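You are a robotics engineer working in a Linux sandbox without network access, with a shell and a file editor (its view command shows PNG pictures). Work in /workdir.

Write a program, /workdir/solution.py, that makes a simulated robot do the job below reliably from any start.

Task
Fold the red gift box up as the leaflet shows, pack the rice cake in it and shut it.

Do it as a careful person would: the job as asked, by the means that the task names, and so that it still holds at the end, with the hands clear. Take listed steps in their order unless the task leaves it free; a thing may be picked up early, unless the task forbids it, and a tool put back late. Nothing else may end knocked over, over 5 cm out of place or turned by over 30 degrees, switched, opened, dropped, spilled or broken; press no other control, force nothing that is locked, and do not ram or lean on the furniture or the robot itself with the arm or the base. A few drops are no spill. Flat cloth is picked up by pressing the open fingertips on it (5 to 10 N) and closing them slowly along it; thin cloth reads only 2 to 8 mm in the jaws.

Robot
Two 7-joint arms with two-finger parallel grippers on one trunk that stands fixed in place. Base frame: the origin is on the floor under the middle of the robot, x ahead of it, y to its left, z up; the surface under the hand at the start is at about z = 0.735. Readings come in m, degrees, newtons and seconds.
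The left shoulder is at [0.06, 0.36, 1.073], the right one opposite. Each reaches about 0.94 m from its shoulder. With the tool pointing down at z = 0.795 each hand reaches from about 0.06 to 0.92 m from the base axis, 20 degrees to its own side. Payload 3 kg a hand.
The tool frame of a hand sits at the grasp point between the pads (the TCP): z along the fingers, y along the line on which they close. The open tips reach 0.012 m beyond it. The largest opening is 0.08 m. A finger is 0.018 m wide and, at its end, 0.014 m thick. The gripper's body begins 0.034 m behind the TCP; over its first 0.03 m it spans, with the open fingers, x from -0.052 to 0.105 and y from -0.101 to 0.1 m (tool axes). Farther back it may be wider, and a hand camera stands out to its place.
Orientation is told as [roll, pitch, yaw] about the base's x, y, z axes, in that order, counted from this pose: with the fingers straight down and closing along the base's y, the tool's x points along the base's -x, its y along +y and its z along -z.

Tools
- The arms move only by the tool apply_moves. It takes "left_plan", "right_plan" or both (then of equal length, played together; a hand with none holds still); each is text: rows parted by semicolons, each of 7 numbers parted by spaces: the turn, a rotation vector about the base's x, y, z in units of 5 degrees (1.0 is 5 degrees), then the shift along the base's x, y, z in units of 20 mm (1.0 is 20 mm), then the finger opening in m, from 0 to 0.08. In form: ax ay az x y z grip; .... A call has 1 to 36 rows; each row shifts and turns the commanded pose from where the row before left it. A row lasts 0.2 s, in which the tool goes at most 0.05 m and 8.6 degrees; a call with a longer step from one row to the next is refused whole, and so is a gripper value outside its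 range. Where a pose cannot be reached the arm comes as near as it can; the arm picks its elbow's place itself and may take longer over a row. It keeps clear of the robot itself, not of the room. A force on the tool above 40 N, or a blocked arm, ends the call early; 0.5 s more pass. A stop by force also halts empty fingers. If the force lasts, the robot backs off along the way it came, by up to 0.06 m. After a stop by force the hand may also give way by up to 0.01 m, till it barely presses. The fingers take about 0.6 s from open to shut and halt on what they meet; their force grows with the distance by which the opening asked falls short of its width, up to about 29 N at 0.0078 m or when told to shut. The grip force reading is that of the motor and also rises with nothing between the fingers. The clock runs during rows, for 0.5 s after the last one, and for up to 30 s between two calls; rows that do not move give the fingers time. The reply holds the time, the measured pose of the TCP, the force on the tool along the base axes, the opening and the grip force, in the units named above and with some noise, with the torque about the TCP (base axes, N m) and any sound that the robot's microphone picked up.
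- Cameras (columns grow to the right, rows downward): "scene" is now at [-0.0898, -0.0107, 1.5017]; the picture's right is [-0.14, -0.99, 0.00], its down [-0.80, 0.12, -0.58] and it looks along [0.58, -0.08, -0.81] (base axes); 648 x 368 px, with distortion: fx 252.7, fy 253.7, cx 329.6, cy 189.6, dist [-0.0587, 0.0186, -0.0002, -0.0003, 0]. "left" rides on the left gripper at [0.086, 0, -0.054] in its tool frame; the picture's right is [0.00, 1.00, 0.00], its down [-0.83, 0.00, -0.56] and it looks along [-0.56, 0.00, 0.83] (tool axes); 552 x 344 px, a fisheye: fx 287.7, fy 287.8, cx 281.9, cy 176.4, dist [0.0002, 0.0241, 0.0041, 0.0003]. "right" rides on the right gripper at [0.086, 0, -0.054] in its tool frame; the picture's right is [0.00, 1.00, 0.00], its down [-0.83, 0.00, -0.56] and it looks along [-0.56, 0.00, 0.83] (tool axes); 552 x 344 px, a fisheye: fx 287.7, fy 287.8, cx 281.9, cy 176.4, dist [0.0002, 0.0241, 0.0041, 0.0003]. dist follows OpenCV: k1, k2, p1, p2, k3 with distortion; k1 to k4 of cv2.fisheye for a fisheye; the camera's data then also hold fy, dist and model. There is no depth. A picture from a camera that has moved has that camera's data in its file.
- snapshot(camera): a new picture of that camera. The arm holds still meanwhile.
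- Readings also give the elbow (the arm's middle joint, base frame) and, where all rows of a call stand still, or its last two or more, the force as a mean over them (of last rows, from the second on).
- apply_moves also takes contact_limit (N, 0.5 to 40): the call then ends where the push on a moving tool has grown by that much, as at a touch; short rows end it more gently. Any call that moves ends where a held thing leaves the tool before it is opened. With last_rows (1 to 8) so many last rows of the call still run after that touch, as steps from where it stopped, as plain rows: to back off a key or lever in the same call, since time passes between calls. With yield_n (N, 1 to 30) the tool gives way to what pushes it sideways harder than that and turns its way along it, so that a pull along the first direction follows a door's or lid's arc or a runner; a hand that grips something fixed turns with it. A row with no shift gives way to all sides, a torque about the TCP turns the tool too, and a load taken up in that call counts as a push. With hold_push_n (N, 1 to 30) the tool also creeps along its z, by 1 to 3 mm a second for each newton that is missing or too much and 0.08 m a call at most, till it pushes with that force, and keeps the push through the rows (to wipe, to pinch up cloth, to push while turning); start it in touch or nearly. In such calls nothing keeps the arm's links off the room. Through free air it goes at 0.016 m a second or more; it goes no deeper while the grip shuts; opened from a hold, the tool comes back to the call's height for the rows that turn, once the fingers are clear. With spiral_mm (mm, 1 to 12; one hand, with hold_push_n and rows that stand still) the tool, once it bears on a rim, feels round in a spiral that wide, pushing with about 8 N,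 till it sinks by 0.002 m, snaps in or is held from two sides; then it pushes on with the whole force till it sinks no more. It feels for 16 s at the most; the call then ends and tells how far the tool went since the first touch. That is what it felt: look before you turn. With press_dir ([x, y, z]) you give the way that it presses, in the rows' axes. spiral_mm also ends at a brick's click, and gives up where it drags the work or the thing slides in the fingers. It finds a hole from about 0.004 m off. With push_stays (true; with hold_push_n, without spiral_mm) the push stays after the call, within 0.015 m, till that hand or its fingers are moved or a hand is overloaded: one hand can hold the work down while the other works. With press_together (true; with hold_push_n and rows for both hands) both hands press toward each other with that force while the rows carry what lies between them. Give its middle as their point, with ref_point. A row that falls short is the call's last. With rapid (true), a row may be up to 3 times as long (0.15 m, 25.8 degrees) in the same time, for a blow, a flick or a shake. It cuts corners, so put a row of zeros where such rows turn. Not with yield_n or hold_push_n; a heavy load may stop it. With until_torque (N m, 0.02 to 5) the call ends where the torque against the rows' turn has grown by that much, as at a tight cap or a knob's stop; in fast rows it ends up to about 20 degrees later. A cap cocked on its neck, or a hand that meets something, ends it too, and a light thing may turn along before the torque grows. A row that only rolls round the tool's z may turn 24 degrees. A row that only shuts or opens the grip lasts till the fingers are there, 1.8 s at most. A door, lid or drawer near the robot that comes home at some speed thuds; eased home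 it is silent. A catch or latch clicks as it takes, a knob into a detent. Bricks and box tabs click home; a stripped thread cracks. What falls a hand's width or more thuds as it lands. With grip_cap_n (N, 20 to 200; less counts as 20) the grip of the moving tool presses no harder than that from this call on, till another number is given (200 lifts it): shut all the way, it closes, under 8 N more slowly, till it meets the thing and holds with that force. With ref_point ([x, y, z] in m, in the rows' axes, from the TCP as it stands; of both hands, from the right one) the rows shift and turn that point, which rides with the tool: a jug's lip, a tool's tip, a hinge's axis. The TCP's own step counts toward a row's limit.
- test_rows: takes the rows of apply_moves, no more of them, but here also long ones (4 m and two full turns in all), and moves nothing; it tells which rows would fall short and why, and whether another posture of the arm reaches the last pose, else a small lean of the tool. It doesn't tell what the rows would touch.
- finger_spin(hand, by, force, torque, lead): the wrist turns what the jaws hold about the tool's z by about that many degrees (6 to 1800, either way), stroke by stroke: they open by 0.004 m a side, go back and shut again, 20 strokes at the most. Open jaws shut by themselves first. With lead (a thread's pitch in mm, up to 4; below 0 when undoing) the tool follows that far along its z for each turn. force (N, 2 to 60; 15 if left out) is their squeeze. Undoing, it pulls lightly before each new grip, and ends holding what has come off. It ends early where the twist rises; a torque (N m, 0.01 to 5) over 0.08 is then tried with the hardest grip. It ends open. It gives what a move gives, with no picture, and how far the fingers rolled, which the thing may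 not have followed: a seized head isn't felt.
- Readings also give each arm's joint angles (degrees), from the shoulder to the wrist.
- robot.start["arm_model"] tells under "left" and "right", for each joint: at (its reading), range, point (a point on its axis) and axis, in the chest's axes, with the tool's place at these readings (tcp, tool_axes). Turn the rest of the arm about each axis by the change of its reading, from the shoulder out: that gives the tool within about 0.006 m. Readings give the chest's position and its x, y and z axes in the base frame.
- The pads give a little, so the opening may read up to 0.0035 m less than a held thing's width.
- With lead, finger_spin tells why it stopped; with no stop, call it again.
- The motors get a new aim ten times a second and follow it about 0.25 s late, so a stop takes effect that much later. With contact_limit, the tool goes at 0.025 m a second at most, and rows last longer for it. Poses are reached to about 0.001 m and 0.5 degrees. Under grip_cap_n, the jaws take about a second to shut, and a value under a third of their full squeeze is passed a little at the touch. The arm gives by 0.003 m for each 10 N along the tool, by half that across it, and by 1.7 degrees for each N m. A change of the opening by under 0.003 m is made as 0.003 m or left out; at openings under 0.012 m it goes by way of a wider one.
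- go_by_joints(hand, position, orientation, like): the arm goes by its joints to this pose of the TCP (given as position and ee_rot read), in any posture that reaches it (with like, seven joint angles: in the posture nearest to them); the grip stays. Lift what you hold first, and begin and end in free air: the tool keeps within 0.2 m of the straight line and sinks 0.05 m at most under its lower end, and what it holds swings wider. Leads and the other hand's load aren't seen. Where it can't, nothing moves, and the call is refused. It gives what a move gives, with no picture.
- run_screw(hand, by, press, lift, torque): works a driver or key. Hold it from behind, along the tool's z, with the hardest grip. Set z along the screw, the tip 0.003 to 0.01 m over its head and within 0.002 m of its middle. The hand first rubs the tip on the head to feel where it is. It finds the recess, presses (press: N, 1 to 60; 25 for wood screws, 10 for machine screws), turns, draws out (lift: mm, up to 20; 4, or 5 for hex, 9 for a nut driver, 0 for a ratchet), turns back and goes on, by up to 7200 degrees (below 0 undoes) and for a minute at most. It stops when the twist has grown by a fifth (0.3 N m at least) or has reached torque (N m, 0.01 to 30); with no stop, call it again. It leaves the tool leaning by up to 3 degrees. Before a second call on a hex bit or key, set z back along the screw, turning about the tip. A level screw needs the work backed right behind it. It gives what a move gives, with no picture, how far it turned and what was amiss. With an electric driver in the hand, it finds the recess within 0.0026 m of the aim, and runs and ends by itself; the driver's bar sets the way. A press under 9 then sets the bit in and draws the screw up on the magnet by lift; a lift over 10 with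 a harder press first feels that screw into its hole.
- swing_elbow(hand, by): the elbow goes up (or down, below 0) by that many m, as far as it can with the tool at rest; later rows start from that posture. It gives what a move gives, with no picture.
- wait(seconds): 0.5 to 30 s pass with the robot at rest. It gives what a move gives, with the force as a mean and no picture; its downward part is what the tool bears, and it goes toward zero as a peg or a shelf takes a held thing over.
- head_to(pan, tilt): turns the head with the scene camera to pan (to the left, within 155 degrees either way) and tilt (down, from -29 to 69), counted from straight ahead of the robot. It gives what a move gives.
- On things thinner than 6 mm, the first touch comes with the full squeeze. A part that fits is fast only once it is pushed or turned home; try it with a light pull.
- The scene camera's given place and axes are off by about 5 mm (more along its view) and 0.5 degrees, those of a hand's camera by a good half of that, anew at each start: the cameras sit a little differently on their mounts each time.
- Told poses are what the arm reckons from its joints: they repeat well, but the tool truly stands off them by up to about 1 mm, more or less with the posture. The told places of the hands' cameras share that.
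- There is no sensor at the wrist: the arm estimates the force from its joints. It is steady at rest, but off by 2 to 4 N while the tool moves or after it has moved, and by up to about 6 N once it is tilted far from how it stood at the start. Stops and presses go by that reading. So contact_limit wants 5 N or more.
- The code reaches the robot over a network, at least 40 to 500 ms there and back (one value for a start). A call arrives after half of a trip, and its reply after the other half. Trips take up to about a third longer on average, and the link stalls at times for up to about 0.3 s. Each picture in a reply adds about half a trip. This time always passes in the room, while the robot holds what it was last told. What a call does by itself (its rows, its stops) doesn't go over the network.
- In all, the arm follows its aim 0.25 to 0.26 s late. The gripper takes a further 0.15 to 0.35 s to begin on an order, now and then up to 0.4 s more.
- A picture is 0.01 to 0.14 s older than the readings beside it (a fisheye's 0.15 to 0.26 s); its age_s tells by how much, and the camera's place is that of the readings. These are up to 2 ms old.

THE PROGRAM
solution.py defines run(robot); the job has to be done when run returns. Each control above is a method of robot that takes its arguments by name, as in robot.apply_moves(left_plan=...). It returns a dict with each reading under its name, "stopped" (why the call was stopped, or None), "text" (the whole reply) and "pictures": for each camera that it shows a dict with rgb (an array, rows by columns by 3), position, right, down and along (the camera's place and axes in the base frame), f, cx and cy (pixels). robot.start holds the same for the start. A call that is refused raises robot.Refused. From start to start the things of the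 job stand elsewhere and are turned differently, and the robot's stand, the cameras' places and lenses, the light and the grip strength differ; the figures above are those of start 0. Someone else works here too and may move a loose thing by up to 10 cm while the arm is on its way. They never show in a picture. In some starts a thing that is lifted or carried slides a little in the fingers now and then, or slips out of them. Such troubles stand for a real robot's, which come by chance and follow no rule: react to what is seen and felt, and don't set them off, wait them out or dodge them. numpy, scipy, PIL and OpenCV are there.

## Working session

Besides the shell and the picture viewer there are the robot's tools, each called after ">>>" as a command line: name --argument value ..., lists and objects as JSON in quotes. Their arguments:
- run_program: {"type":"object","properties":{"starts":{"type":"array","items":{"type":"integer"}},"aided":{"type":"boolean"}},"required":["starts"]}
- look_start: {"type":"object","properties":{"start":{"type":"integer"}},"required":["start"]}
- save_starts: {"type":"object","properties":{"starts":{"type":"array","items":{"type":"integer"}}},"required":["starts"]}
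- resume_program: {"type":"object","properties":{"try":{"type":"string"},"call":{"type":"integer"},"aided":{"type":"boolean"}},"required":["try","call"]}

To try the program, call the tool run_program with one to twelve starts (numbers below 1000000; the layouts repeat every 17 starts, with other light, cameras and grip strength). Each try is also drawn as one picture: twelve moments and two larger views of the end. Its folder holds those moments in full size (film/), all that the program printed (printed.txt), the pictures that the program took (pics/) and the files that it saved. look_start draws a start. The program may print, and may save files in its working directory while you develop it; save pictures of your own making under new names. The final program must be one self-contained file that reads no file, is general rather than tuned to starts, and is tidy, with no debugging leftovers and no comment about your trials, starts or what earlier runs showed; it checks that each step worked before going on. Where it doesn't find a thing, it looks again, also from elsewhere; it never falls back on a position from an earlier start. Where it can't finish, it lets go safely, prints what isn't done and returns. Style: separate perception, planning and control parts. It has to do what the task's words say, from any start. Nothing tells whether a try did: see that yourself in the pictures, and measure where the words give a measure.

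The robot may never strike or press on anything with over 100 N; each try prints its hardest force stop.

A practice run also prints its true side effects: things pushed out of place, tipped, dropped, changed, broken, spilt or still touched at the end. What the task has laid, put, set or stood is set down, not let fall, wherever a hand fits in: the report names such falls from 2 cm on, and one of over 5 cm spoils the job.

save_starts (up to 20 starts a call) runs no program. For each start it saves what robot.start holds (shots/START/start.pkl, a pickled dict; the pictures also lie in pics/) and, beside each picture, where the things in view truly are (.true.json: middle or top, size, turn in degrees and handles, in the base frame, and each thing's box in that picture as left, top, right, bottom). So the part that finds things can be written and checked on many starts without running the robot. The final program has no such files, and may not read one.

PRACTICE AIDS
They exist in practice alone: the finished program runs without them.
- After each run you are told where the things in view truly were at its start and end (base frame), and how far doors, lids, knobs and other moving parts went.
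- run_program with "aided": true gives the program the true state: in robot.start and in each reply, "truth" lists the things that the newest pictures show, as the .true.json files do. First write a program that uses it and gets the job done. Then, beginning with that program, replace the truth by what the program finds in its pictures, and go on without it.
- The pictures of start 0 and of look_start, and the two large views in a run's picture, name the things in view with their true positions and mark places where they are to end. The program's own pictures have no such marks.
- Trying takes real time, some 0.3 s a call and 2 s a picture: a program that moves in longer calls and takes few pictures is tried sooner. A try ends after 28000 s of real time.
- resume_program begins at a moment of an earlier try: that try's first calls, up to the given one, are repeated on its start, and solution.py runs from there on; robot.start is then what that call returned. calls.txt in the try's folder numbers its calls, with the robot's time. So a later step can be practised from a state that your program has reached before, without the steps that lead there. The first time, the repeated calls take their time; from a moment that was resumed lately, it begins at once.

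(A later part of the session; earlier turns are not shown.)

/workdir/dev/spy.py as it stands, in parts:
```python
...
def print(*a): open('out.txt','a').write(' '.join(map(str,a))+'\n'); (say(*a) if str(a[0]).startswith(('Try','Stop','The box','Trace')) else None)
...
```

```bash
cd /workdir; cat runs/053_start207/out.txt | head -60; cat runs/053_start207/calls.txt | head -60
```

```text
6 survey t=12 d[-1.  0.] y2 t0 |  | l[ 1.  0. -0.] g76.0/0 r[0. 0. 0.] g76.0/0 
10 survey t=16 d[-1.  0.] y2 t0 |  | l[ 0. -0.  1.] g76.0/0 r[-2.  0.  0.] g76.0/0 
    calibrate 13 [ 0.  0. -0.] [-0. -2.  8. -4. -1. -3.] [ 1.  4. -2.  1.  0. -2.] [ 0. -0.  6.  0. -2. -2.]
    cake 13 [550.  29. 765.] t0 err [-1.  0. -2.  0.] 
14 slide_forward+slide_forward+slide_forward t=25 d[-42.  -1.] y0 t0 |  | l[0. 1. 1.] g76.2/0 r[-2. -0.  1.] g75.7/0 
    look 17 0.6s guess[-1.  1. -0.] got[ 0. -1.  0.]  
18 touch_blank t=31 d[-0.  1.] y-0 t0 |  | l[-0.  1. -0.] g76.2/0 r[-5.  3. 24.] g75.7/0 
19 ease_back_crease t=33 d[-0.  1.] y-0 t0 |  | l[ 1.  1. -1.] g24.1/0 r[-3.  2. 18.] g75.7/0 left hand out of reach, approached as far as the arm can: row 6 (row 6: the arm would meet the other arm; short by 0.006 m and 1.0 degrees) TROUBLE a hand fell short
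20  t=34 d[-0.  1.] y-0 t0 |  | l[1. 1. 0.] g24.1/0 r[-4.  1. 20.] g75.7/0 
Trying to ease the back crease: a hand fell short.
21 draw_back t=35 d[-0.  1.] y-0 t0 |  | l[1. 1. 0.] g24.1/0 r[-4.  1. 20.] g75.7/0 left hand out of reach, approached as far as the arm can: row 1 (row 1: the arm would meet the other arm; short by 0.019 m and 0.0 degrees) TROUBLE a hand fell short
    look 24 3.2s guess[ 0. -1.  0.] got[-0. -2.  0.]  
25 touch_blank t=41 d[0. 2.] y-0 t0 |  | l[ 1.  1. -0.] g24.1/0 r[-3. -3. 18.] g75.7/0 
26 bear_down t=42 d[0. 2.] y-0 t0 |  | l[ 1.  1. -0.] g24.1/0 r[-4. -3. 22.] g75.7/0 
27 ease_back_crease t=43 d[0. 2.] y-0 t0 |  | l[ 1.  1. -0.] g24.1/0 r[-4. -3. 22.] g75.7/0 left hand out of reach, approached as far as the arm can: row 1 (row 1: the arm would meet the other arm; short by 0.007 m and 1.0 degrees) TROUBLE a hand fell short
28  t=44 d[0. 2.] y-0 t0 |  | l[ 1.  1. -0.] g24.1/0 r[-3. -3. 22.] g75.7/0 
Trying to ease the back crease: a hand fell short.
29 draw_back t=45 d[0. 2.] y-0 t0 |  | l[ 1.  1. -0.] g24.1/0 r[-3. -3. 21.] g75.7/0 left hand out of reach, approached as far as the arm can: row 1 (row 1: the arm would meet the other arm; short by 0.019 m and 0.0 degrees) TROUBLE a hand fell short
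    look 32 3.2s guess[-0. -2.  0.] got[-0. -2.  1.]  
33 touch_blank t=52 d[0. 2.] y-1 t0 |  | l[ 1.  2. -1.] g24.1/0 r[-7. -1. 23.] g75.7/0 
34 ease_back_crease t=52 d[0. 2.] y-1 t0 |  | l[ 1.  2. -1.] g24.1/0 r[-7. -1. 23.] g75.7/0 left hand out of reach, approached as far as the arm can: row 1 (row 1: the arm would meet the other arm; short by 0.007 m and 1.0 degrees) TROUBLE a hand fell short
35  t=54 d[0. 2.] y-1 t0 |  | l[ 1.  2. -1.] g24.1/0 r[-7. -1. 23.] g75.7/0 
Trying to ease the back crease: a hand fell short.
36 draw_back t=55 d[0. 2.] y-1 t0 |  | l[ 1.  2. -1.] g24.1/0 r[-7. -1. 23.] g75.7/0 left hand out of reach, approached as far as the arm can: row 1 (row 1: the arm would meet the other arm; short by 0.019 m and 0.0 degrees) TROUBLE a hand fell short
    look 39 2.8s guess[-0. -2.  1.] got[ 0. -2.  1.]  
Stopped: could not ease the back crease. Not done: front and back wall, ears and outer walls, inner walls, opening the lid, packing the rice cake, lid wings and tuck flap, shutting the lid.
40  t=60 d[1. 2.] y-1 t0 |  | l[ 1.  2. -1.] g24.1/0 r[-6. -1. 23.] g75.7/0 
41 draw_back t=61 d[1. 2.] y-1 t0 |  | l[ 1.  2. -1.] g24.1/0 r[-0. -1.  1.] g75.7/0 left hand out of reach, approached as far as the arm can: row 1 (row 1: the arm would meet the other arm; short by 0.019 m and 0.0 degrees) TROUBLE a hand fell short
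1 2.7 s go_by_joints
2 8.7 s go_by_joints
3 8.9 s snapshot
4 9.4 s snapshot
5 9.8 s snapshot
6 11.9 s apply_moves
7 12.1 s snapshot
8 12.6 s snapshot
9 13.0 s snapshot
10 16.3 s apply_moves
11 16.5 s snapshot
12 17.0 s snapshot
13 17.4 s snapshot
14 24.9 s apply_moves
15 25.2 s snapshot
16 25.6 s snapshot
17 26.0 s snapshot
18 30.8 s apply_moves
19 32.8 s apply_moves
20 33.8 s apply_moves
21 34.8 s apply_moves
22 35.1 s snapshot
23 35.5 s snapshot
24 35.9 s snapshot
25 41.1 s apply_moves
26 42.1 s apply_moves
27 43.1 s apply_moves
28 44.1 s apply_moves
29 45.2 s apply_moves
30 45.4 s snapshot
31 45.9 s snapshot
32 46.3 s snapshot
33 51.5 s apply_moves
34 52.5 s apply_moves
35 53.5 s apply_moves
36 55.3 s apply_moves
37 55.6 s snapshot
38 56.0 s snapshot
39 56.4 s snapshot
40 60.4 s apply_moves
41 61.4 s apply_moves
```

```bash
cd /workdir; ls runs/053_start207 runs/053_start207/film; cat dev/job.py; python3 - <<'E'
import json
for l in open('runs/053_start207/log.jsonl'):
    d=json.loads(l)
    if d.get('n') in (14,18,19,21): print({k:v for k,v in d.items() if k not in('truth',)})
E
```

```text
runs/053_start207:
calls.txt
film
film.png
log.jsonl
looks.jsonl
out.txt
pics
printed.txt
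solution.py
state.jsonl

runs/053_start207/film:
00_0s.png
01_9s.png
02_12s.png
03_17s.png
04_25s.png
05_25s.png
06_35s.png
07_41s.png
08_45s.png
09_51s.png
10_61s.png
11_62s.png
"""offline: whole job on my physics model with truth-stubbed eyes.  job.py [-v] start ..."""
exec(open('/workdir/dev/off.py').read())
NOISE=float(os.environ.get('NOISE',0)); VERB='-v' in sys.argv
def tbox():
    r=M.reply(None); A={t['name'][13:]:t['now'] for t in r['truth'] if 'now' in t}; return Box(truth_frame(r),A)
def noisy(b,loose):
    return Box(b.frame.moved(*M.rng.normal(0,NOISE,2),yaw=M.rng.normal(0,NOISE*.35)),{c:a+M.rng.normal(0,NOISE*(1 if c in('back wall','lid') else 2))*(c in loose or 8<abs(a)<80) for c,a in b.angles.items()})
Eyes.views=lambda s:[M.wait(0.1)]
Eyes.calibrate=lambda s,b,v:b
def find_blank(v): return tbox()
def locate_box(g,v,changed,*a):
    b=tbox(); e=g.frame.from_base(b.frame.origin)[:2]
    if VERB: print('      look: off',e,'%.0f'%(b.frame.yaw-g.frame.yaw),' '.join('%s=%.0f(%.0f)'%(SH['red gift box '+c],b.angles[c],g.angles[c]) for c in CREASES if abs(b.angles[c]-g.angles[c])>4))
    return noisy(b,changed)
def find_board(v,f): return f.moved(185)
def find_cake(v,*a):
    c=[t for t in M.reply(None)['truth'] if t['name']=='rice cake'][0]; return Cake(np.array(c['centre'])*1000+M.rng.normal(0,NOISE,3),c['yaw'],0)
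def find_held_cake(v,j): return find_cake(v)
follow_cake=find_cake
def lid_is_down(b,v): return tbox().angles["lid"]>66
def cake_is_inside(b,v): p=b.frame.from_base(find_cake(v).centre); return abs(p[0])<30 and abs(p[1])<30 and p[2]<30
NAMES=[]
import inspect
src=open('/workdir/src/c_plan.py').read()
def named(n,f):
    def w(*a,**k):
        r=f(*a,**k)
        if isinstance(r,list) and r and isinstance(r[0],Beat): NAMES.append(n)
        return r
    return w
for n in re.findall(r'^def (\w+)',src,re.M): globals()[n]=named(n,globals()[n])
play0=Arms.play
def play(s,f,beats,later=(),**k):
    name='+'.join(NAMES)+('~' if f.side<0 else ''); NAMES.clear(); ACC.clear(); b0=tbox(); err=''
    try: play0(s,f,beats,later,**k)
    except Trouble as e: err=' TROUBLE '+str(e); raise
    finally:
        b=tbox(); fl=' '.join('%s=%.0f'%kv for kv in sorted(ACC.items()) if kv[0][0]=='!' or re.search('cake|leaf|table|core',kv[0]) and kv[1]>0.5 and 'floor' not in kv[0] and not('cake' in name and 'tip' in kv[0] and kv[1]<14))
        if fl or err: FLAGS.append(name+':'+fl+err)
        if VERB: print('%s t=%.0f d%s y%.1f | %s | %s%s'%(name,s.reply['time_s'],b0.frame.from_base(b.frame.origin)[:2],b.frame.yaw-b0.frame.yaw,' '.join('%s=%.0f'%(SH['red gift box '+c],a) for c,a in b.angles.items() if abs(a-b0.angles[c])>1.5),' '.join('%s=%.0f'%kv for kv in sorted(ACC.items()) if kv[0][0] in '!H' or kv[1]>6 and re.search('[LR](tip|sha|bod|bla|cam|sta|l7)|cake',kv[0])),err))
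Arms.play=play
def make(start,**kw):
    global M,ACC,FLAGS
    M=Model(start,**kw); ACC={}; FLAGS=[]
    def wrap(am):
        def w(**k):
            r=am(**k)
            for k,v in M.log.items(): ACC[k]=(min if k[0]=='!' and 'reach' not in k else max)(ACC.get(k,v),v)
            return r
        return w
    M.apply_moves=wrap(M.apply_moves); M.go_by_joints=wrap(M.go_by_joints); M.swing_elbow=wrap(M.swing_elbow); return M
if __name__=='__main__':
  for s in [a for a in sys.argv[1:] if a[0]!='-']:
    run(make(int(s),seed=int(s)+int(os.environ.get('SEED',0)))); b=tbox()
    print('==',s,'t=%.0f'%M.d.time,b.frame.origin[:2],' '.join('%s=%.0f'%(SH['red gift box '+c],a) for c,a in b.angles.items() if c in('lid','tuck flap','back wall','front wall')),FLAGS,flush=True)
{'n': 14, 'call': 'apply_moves', 'args': {'left_plan': '0.00204 -0.48014 0.08208 1.50520 -0.58041 -1.37048 0.00400;-0.00143 -0.48017 0.08194 1.50520 -0.58041 -1.37048 0.00400;-0.00489 -0.48020 0.08165 1.50520 -0.58041 -1.37048 0.00400;-0.00833 -0.48022 0.08121 1.50520 -0.58041 -1.37048 0.00400;-0.01175 -0.48025 0.08063 1.50520 -0.58041 -1.37048 0.00400;0.00000 0.00000 0.00000 0.00000 0.00000 -0.86667 0.00400;0.00000 0.00000 0.00000 0.00000 0.00000 -0.86667 0.00400;0.00000 0.00000 0.00000 0.00000 0.00000 -0.86667 0.00400;0.00000 -0.00000 0.00000 0.00000 0.00000 -0.14333 0.00400;-0.00000 0.00000 -0.00000 0.00000 0.00000 -0.14333 0.00400;0.00000 0.00000 0.00000 0.00000 0.00000 -0.14333 0.00400;0.00000 -0.00000 0.00000 -0.32170 -0.01058 0.00000 0.00400;-0.00000 0.00000 -0.00000 -0.32170 -0.01058 0.00000 0.00400;0.00000 -0.00000 0.00000 -0.32170 -0.01058 0.00000 0.00400;-0.00000 0.00000 -0.00000 -0.32170 -0.01058 0.00000 0.00400;0.00000 0.00000 0.00000 -0.32170 -0.01058 0.00000 0.00400;0.00000 0.00000 0.00000 -0.32170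 -0.01058 0.00000 0.00400;0.00000 0.00000 0.00000 -0.32170 -0.01058 0.00000 0.00400;0.00000 0.00000 0.00000 -0.32170 -0.01058 0.00000 0.00400;0.00000 0.00000 0.00000 0.19989 0.00657 1.03000 0.00400;-0.01578 0.47974 -0.00000 -1.19708 0.51092 1.27148 0.07600;-0.01578 0.47974 0.00000 -1.19708 0.51092 1.27148 0.07600;-0.01578 0.47974 -0.00000 -1.19708 0.51092 1.27148 0.07600;-0.01578 0.47974 0.00000 -1.19708 0.51092 1.27148 0.07600;-0.01578 0.47974 0.00000 -1.19708 0.51092 1.27148 0.07600', 'right_plan': '0.00642 -0.47602 0.05852 1.57752 0.71678 -1.36648 0.00400;0.00397 -0.47606 0.05842 1.57752 0.71678 -1.36648 0.00400;0.00153 -0.47610 0.05821 1.57752 0.71678 -1.36648 0.00400;-0.00091 -0.47614 0.05790 1.57752 0.71678 -1.36648 0.00400;-0.00332 -0.47618 0.05749 1.57752 0.71678 -1.36648 0.00400;0.00000 -0.00000 0.00000 0.00000 0.00000 -0.86667 0.00400;-0.00000 0.00000 -0.00000 0.00000 0.00000 -0.86667 0.00400;0.00000 0.00000 0.00000 0.00000 0.00000 -0.86667 0.00400;-0.00000 -0.00000 0.00000 0.00000 0.00000 -0.14333 0.00400;0.00000 0.00000 -0.00000 0.00000 0.00000 -0.14333 0.00400;0.00000 0.00000 0.00000 0.00000 0.00000 -0.14333 0.00400;0.00000 -0.00000 0.00000 -0.32170 -0.01058 0.00000 0.00400;0.00000 0.00000 0.00000 -0.32170 -0.01058 0.00000 0.00400;0.00000 0.00000 0.00000 -0.32170 -0.01058 0.00000 0.00400;-0.00000 0.00000 -0.00000 -0.32170 -0.01058 0.00000 0.00400;0.00000 0.00000 0.00000 -0.32170 -0.01058 0.00000 0.00400;0.00000 0.00000 0.00000 -0.32170 -0.01058 0.00000 0.00400;0.00000 0.00000 0.00000 -0.32170 -0.01058 0.00000 0.00400;0.00000 0.00000 0.00000 -0.32170 -0.01058 0.00000 0.00400;0.00000 0.00000 0.00000 0.19989 0.00657 1.03000 0.00400;-0.01578 0.47974 -0.00000 -1.16092 -0.58848 1.27148 0.07600;-0.01578 0.47974 0.00000 -1.16092 -0.58848 1.27148 0.07600;-0.01578 0.47974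 -0.00000 -1.16092 -0.58848 1.27148 0.07600;-0.01578 0.47974 -0.00000 -1.16092 -0.58848 1.27148 0.07600;-0.01578 0.47974 0.00000 -1.16092 -0.58848 1.27148 0.07600'}, 'stopped': None, 'text': "time_s: 24.9\nleft_position: [0.4448, -0.0637, 0.906]\nleft_ee_rot: [-0.4, -0.2, -87.6]\nleft_force: [0.0, 1.3, 0.7]\nleft_ft_torque: [-0.17, 0.12, 0.22]\nleft_finger_gap: 0.0762\nleft_grip_force: 0.1\nleft_joint angles: [-16.7, 42.5, 69.1, 118.7, -49.4, 55.4, -8.0]\nleft_elbow: [0.3069, 0.3539, 1.2859]\nright_position: [0.4547, -0.3941, 0.9058]\nright_ee_rot: [0.3, 0.0, 91.7]\nright_force: [-2.2, -0.2, 0.9]\nright_ft_torque: [0.13, -0.29, -0.21]\nright_finger_gap: 0.0757\nright_grip_force: 0.0\nright_joint angles: [-110.5, 33.3, 99.5, 152.8, -49.3, 45.6, -61.6]\nright_elbow: [0.0792, -0.54, 1.3449]\nleft joints allow a turn about the tool's z of: [210.0, -150.0]\nright joints allow a turn about the tool's z of: [210.0, -160.0]\nchest position: [-0.0001, 0.0001, 1.0731]\nchest axes: [[1.0, 0.0, 0.0], [0.0, 1.0, 0.0], [0.0, 0.0, 1.0]]\nhead pan, tilt: [-16.2, 53.5]", 'time_s': 24.9, 'left_position': [0.4448, -0.0637, 0.906], 'left_ee_rot': [-0.4, -0.2, -87.6], 'left_force': [0.0, 1.3, 0.7], 'left_ft_torque': [-0.17, 0.12, 0.22], 'left_finger_gap': 0.0762, 'left_grip_force': 0.1, 'left_joint angles': [-16.7, 42.5, 69.1, 118.7, -49.4, 55.4, -8.0], 'left_elbow': [0.3069, 0.3539, 1.2859], 'right_position': [0.4547, -0.3941, 0.9058], 'right_ee_rot': [0.3, 0.0, 91.7], 'right_force': [-2.2, -0.2, 0.9], 'right_ft_torque': [0.13, -0.29, -0.21], 'right_finger_gap': 0.0757, 'right_grip_force': 0.0, 'right_joint angles': [-110.5, 33.3, 99.5, 152.8, -49.3, 45.6, -61.6], 'right_elbow': [0.0792, -0.54, 1.3449], "left joints allow a turn about the tool's z of": [210.0, -150.0], "right joints allow a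 turn about the tool's z of": [210.0, -160.0], 'chest position': [-0.0001, 0.0001, 1.0731], 'chest axes': [[1.0, 0.0, 0.0], [0.0, 1.0, 0.0], [0.0, 0.0, 1.0]], 'head pan, tilt': [-16.2, 53.5]}
{'n': 18, 'call': 'apply_moves', 'args': {'right_plan': '-0.04830 0.41760 -1.39888 -0.03780 0.30293 -0.47109 0.07600;-0.11363 0.49739 -1.49981 -0.03359 0.28729 -0.51392 0.07600;-0.17916 0.49504 -1.49418 -0.03359 0.28729 -0.51392 0.07600;-0.24438 0.49270 -1.48568 -0.03359 0.28729 -0.51392 0.07600;-0.30917 0.49038 -1.47434 -0.03359 0.28729 -0.51392 0.07600;-0.37340 0.48807 -1.46017 -0.03359 0.28729 -0.51392 0.07600;-0.43694 0.48580 -1.44320 -0.03359 0.28729 -0.51392 0.07600;-0.49969 0.48355 -1.42346 -0.03359 0.28729 -0.51392 0.07600;-0.56150 0.48133 -1.40099 -0.03359 0.28729 -0.51392 0.07600;-0.62228 0.47915 -1.37583 -0.03359 0.28729 -0.51392 0.07600;-0.68190 0.47701 -1.34804 -0.03359 0.28729 -0.51392 0.07600;-0.74024 0.47492 -1.31766 -0.03359 0.28729 -0.51392 0.07600;0.00000 0.00000 0.00000 0.00000 0.00000 -0.75000 0.07600;0.00000 0.00000 0.00000 0.00000 0.00000 -0.20000 0.07600;0.00000 0.00000 0.00000 0.00000 0.00000 -0.20000 0.07600;0.00000 0.00000 0.00000 0.00000 0.00000 -0.20000 0.07600'}, 'stopped': None, 'text': "time_s: 30.8\nleft_position: [0.4451, -0.0636, 0.9064]\nleft_ee_rot: [-0.3, -0.2, -87.6]\nleft_force: [-0.5, 1.2, -0.4]\nleft_ft_torque: [-0.15, -0.02, 0.26]\nleft_finger_gap: 0.0762\nleft_grip_force: 0.1\nleft_joint angles: [-16.6, 42.5, 69.1, 118.6, -49.4, 55.5, -8.1]\nleft_elbow: [0.3071, 0.3531, 1.286]\nright_position: [0.4469, -0.3252, 0.7615]\nright_ee_rot: [0.0, 30.2, 2.0]\nright_force: [-4.9, 2.5, 23.6]\nright_ft_torque: [-0.1, -0.13, 0.05]\nright_finger_gap: 0.0757\nright_grip_force: 0.1\nright_joint angles: [-44.0, 37.6, 44.4, 133.1, -31.6, 56.0, 25.6]\nright_elbow: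 [0.272, -0.4851, 1.2869]\nright joints allow a turn about the tool's z of: [150.0, -260.0]\nchest position: [-0.0006, 0.0004, 1.0731]\nchest axes: [[1.0, 0.0, 0.0005], [0.0, 1.0, -0.0003], [-0.0005, 0.0003, 1.0]]\nhead pan, tilt: [-16.2, 53.5]", 'time_s': 30.8, 'left_position': [0.4451, -0.0636, 0.9064], 'left_ee_rot': [-0.3, -0.2, -87.6], 'left_force': [-0.5, 1.2, -0.4], 'left_ft_torque': [-0.15, -0.02, 0.26], 'left_finger_gap': 0.0762, 'left_grip_force': 0.1, 'left_joint angles': [-16.6, 42.5, 69.1, 118.6, -49.4, 55.5, -8.1], 'left_elbow': [0.3071, 0.3531, 1.286], 'right_position': [0.4469, -0.3252, 0.7615], 'right_ee_rot': [0.0, 30.2, 2.0], 'right_force': [-4.9, 2.5, 23.6], 'right_ft_torque': [-0.1, -0.13, 0.05], 'right_finger_gap': 0.0757, 'right_grip_force': 0.1, 'right_joint angles': [-44.0, 37.6, 44.4, 133.1, -31.6, 56.0, 25.6], 'right_elbow': [0.272, -0.4851, 1.2869], "right joints allow a turn about the tool's z of": [150.0, -260.0], 'chest position': [-0.0006, 0.0004, 1.0731], 'chest axes': [[1.0, 0.0, 0.0005], [0.0, 1.0, -0.0003], [-0.0005, 0.0003, 1.0]], 'head pan, tilt': [-16.2, 53.5]}
{'n': 19, 'call': 'apply_moves', 'args': {'left_plan': '0.07470 -0.86818 -0.09639 -1.50011 -1.21129 -0.83576 0.02400;0.03083 -0.87738 0.00569 -1.55137 -1.30628 -0.89459 0.02400;0.03040 -0.87740 0.00562 -1.55137 -1.30628 -0.89459 0.02400;0.02997 -0.87742 0.00553 -1.55137 -1.30628 -0.89459 0.02400;0.02955 -0.87743 0.00540 -1.55137 -1.30628 -0.89459 0.02400;0.02915 -0.87744 0.00524 -1.55137 -1.30628 -0.89459 0.02400;0.00000 -0.00000 -0.00000 0.00000 0.00000 -0.85000 0.02400;-0.00000 0.00000 0.00000 0.00000 0.00000 -0.85000 0.02400;0.00000 -0.00000 -0.00000 0.00000 0.00000 -0.19492 0.02400;-0.00000 0.00000 0.00000 0.00000 0.00000 -0.19492 0.02400;0.00000 -0.00000 -0.00000 0.13467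 0.00483 -0.06016 0.02400;-0.00000 0.00000 0.00000 0.19479 0.00698 0.00000 0.02400;0.00763 -0.21296 -0.00000 0.16160 0.00579 0.08470 0.02400;0.01545 -0.43082 0.00000 0.10821 0.00388 0.15517 0.02400;0.01991 -0.55545 0.00000 0.06401 0.00229 0.18410 0.02400;0.00000 0.00000 0.00000 0.21601 0.00774 1.02053 0.02400;-0.02523 -0.00083 -0.01577 0.23562 0.01003 1.01285 0.02400;-0.10326 -0.00372 -0.06457 0.39306 0.02058 0.96710 0.02400;-0.34631 -0.01067 -0.21655 0.55186 0.04153 0.88155 0.02400;-0.39628 -0.01447 -0.24777 0.65379 0.04828 0.80549 0.02400;-0.39634 -0.01574 -0.24767 0.75157 0.05172 0.72296 0.02400;0.32152 0.01334 0.20086 -0.75958 -0.04733 -0.58646 0.02400;0.37840 0.01313 0.23663 -0.65894 -0.04732 -0.73988 0.02400;0.37841 0.01271 0.23661 -0.55815 -0.04377 -0.82495 0.02400;0.13038 0.00427 0.08152 -0.39608 -0.02239 -0.91226 0.02400;0.05871 0.00198 0.03670 -0.29482 -0.01426 -0.94683 0.02400;0.00000 0.00000 0.00000 -0.17639 -0.00632 -0.98125 0.02400;-0.04299 1.19923 -0.00000 -0.52129 -0.01869 -0.84282 0.02400'}, 'stopped': None, 'text': "time_s: 32.8\nleft_position: [0.2647, -0.2147, 0.8023]\nleft_ee_rot: [25.5, 0.2, -88.0]\nleft_force: [0.9, 1.3, -0.7]\nleft_ft_torque: [-0.16, 0.03, 0.13]\nleft_finger_gap: 0.0241\nleft_grip_force: 0.1\nleft_joint angles: [30.3, 48.6, 49.2, 110.7, -79.6, 59.3, 38.3]\nleft_elbow: [0.264, 0.168, 1.2421]\nleft hand out of reach, approached as far as the arm can: row 6 (row 6: the arm would meet the other arm; short by 0.006 m and 1.0 degrees)\nright_position: [0.447, -0.3252, 0.7615]\nright_ee_rot: [0.1, 30.2, 2.1]\nright_force: [-3.2, 1.4, 17.5]\nright_ft_torque: [-0.01, -0.14, 0.08]\nright_finger_gap: 0.0757\nright_grip_force: 0.0\nright_joint angles: [-44.0, 37.6, 44.4, 133.1, -31.5, 56.0, 25.5]\nright_elbow: [0.272, -0.4851, 1.2869]\nleft joints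 allow a turn about the tool's z of: [240.0, -80.0]\nchest position: [-0.0003, 0.0002, 1.0731]\nchest axes: [[1.0, -0.0001, 0.0002], [0.0001, 1.0, -0.0001], [-0.0002, 0.0001, 1.0]]\nhead pan, tilt: [-16.2, 53.5]", 'time_s': 32.8, 'left_position': [0.2647, -0.2147, 0.8023], 'left_ee_rot': [25.5, 0.2, -88.0], 'left_force': [0.9, 1.3, -0.7], 'left_ft_torque': [-0.16, 0.03, 0.13], 'left_finger_gap': 0.0241, 'left_grip_force': 0.1, 'left_joint angles': [30.3, 48.6, 49.2, 110.7, -79.6, 59.3, 38.3], 'left_elbow': [0.264, 0.168, 1.2421], 'left hand out of reach, approached as far as the arm can': 'row 6 (row 6: the arm would meet the other arm; short by 0.006 m and 1.0 degrees)', 'right_position': [0.447, -0.3252, 0.7615], 'right_ee_rot': [0.1, 30.2, 2.1], 'right_force': [-3.2, 1.4, 17.5], 'right_ft_torque': [-0.01, -0.14, 0.08], 'right_finger_gap': 0.0757, 'right_grip_force': 0.0, 'right_joint angles': [-44.0, 37.6, 44.4, 133.1, -31.5, 56.0, 25.5], 'right_elbow': [0.272, -0.4851, 1.2869], "left joints allow a turn about the tool's z of": [240.0, -80.0], 'chest position': [-0.0003, 0.0002, 1.0731], 'chest axes': [[1.0, -0.0001, 0.0002], [0.0001, 1.0, -0.0001], [-0.0002, 0.0001, 1.0]], 'head pan, tilt': [-16.2, 53.5]}
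{'n': 21, 'call': 'apply_moves', 'args': {'left_plan': '0.00000 -0.00000 -0.00000 -0.21507 -0.00909 0.95129 0.02400;0.00000 0.00000 0.00000 -0.21507 -0.00909 0.95129 0.02400;-0.00000 -0.00000 0.00000 -0.21507 -0.00909 0.95129 0.02400'}, 'stopped': None, 'text': "time_s: 34.8\nleft_position: [0.2639, -0.2154, 0.8026]\nleft_ee_rot: [25.4, 0.1, -88.2]\nleft_force: [1.0, 1.4, 0.2]\nleft_ft_torque: [-0.19, 0.04, 0.08]\nleft_finger_gap: 0.0241\nleft_grip_force: 0.0\nleft_joint angles: [30.3, 48.6, 49.3, 110.7, -79.6, 59.2, 38.2]\nleft_elbow: [0.264, 0.168, 1.2421]\nleft hand out of reach, approached as far as the arm can: row 1 (row 1: the arm would meet the other arm; short by 0.019 m and 0.0 degrees)\nright_position: [0.4471, -0.3252, 0.7615]\nright_ee_rot: [0.0, 30.2, 2.1]\nright_force: [-3.9, 0.7, 20.1]\nright_ft_torque: [-0.05, -0.13, 0.1]\nright_finger_gap: 0.0757\nright_grip_force: 0.1\nright_joint angles: [-44.0, 37.6, 44.4, 133.1, -31.6, 56.0, 25.5]\nright_elbow: [0.2731, -0.4849, 1.2872]\nleft joints allow a turn about the tool's z of: [240.0, -80.0]\nchest position: [-0.0005, 0.0003, 1.0731]\nchest axes: [[1.0, 0.0, 0.0004], [0.0, 1.0, -0.0002], [-0.0004, 0.0002, 1.0]]\nhead pan, tilt: [-16.2, 53.5]", 'time_s': 34.8, 'left_position': [0.2639, -0.2154, 0.8026], 'left_ee_rot': [25.4, 0.1, -88.2], 'left_force': [1.0, 1.4, 0.2], 'left_ft_torque': [-0.19, 0.04, 0.08], 'left_finger_gap': 0.0241, 'left_grip_force': 0.0, 'left_joint angles': [30.3, 48.6, 49.3, 110.7, -79.6, 59.2, 38.2], 'left_elbow': [0.264, 0.168, 1.2421], 'left hand out of reach, approached as far as the arm can': 'row 1 (row 1: the arm would meet the other arm; short by 0.019 m and 0.0 degrees)', 'right_position': [0.4471, -0.3252, 0.7615], 'right_ee_rot': [0.0, 30.2, 2.1], 'right_force': [-3.9, 0.7, 20.1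], 'right_ft_torque': [-0.05, -0.13, 0.1], 'right_finger_gap': 0.0757, 'right_grip_force': 0.1, 'right_joint angles': [-44.0, 37.6, 44.4, 133.1, -31.6, 56.0, 25.5], 'right_elbow': [0.2731, -0.4849, 1.2872], "left joints allow a turn about the tool's z of": [240.0, -80.0], 'chest position': [-0.0005, 0.0003, 1.0731], 'chest axes': [[1.0, 0.0, 0.0004], [0.0, 1.0, -0.0002], [-0.0004, 0.0002, 1.0]], 'head pan, tilt': [-16.2, 53.5]}
```

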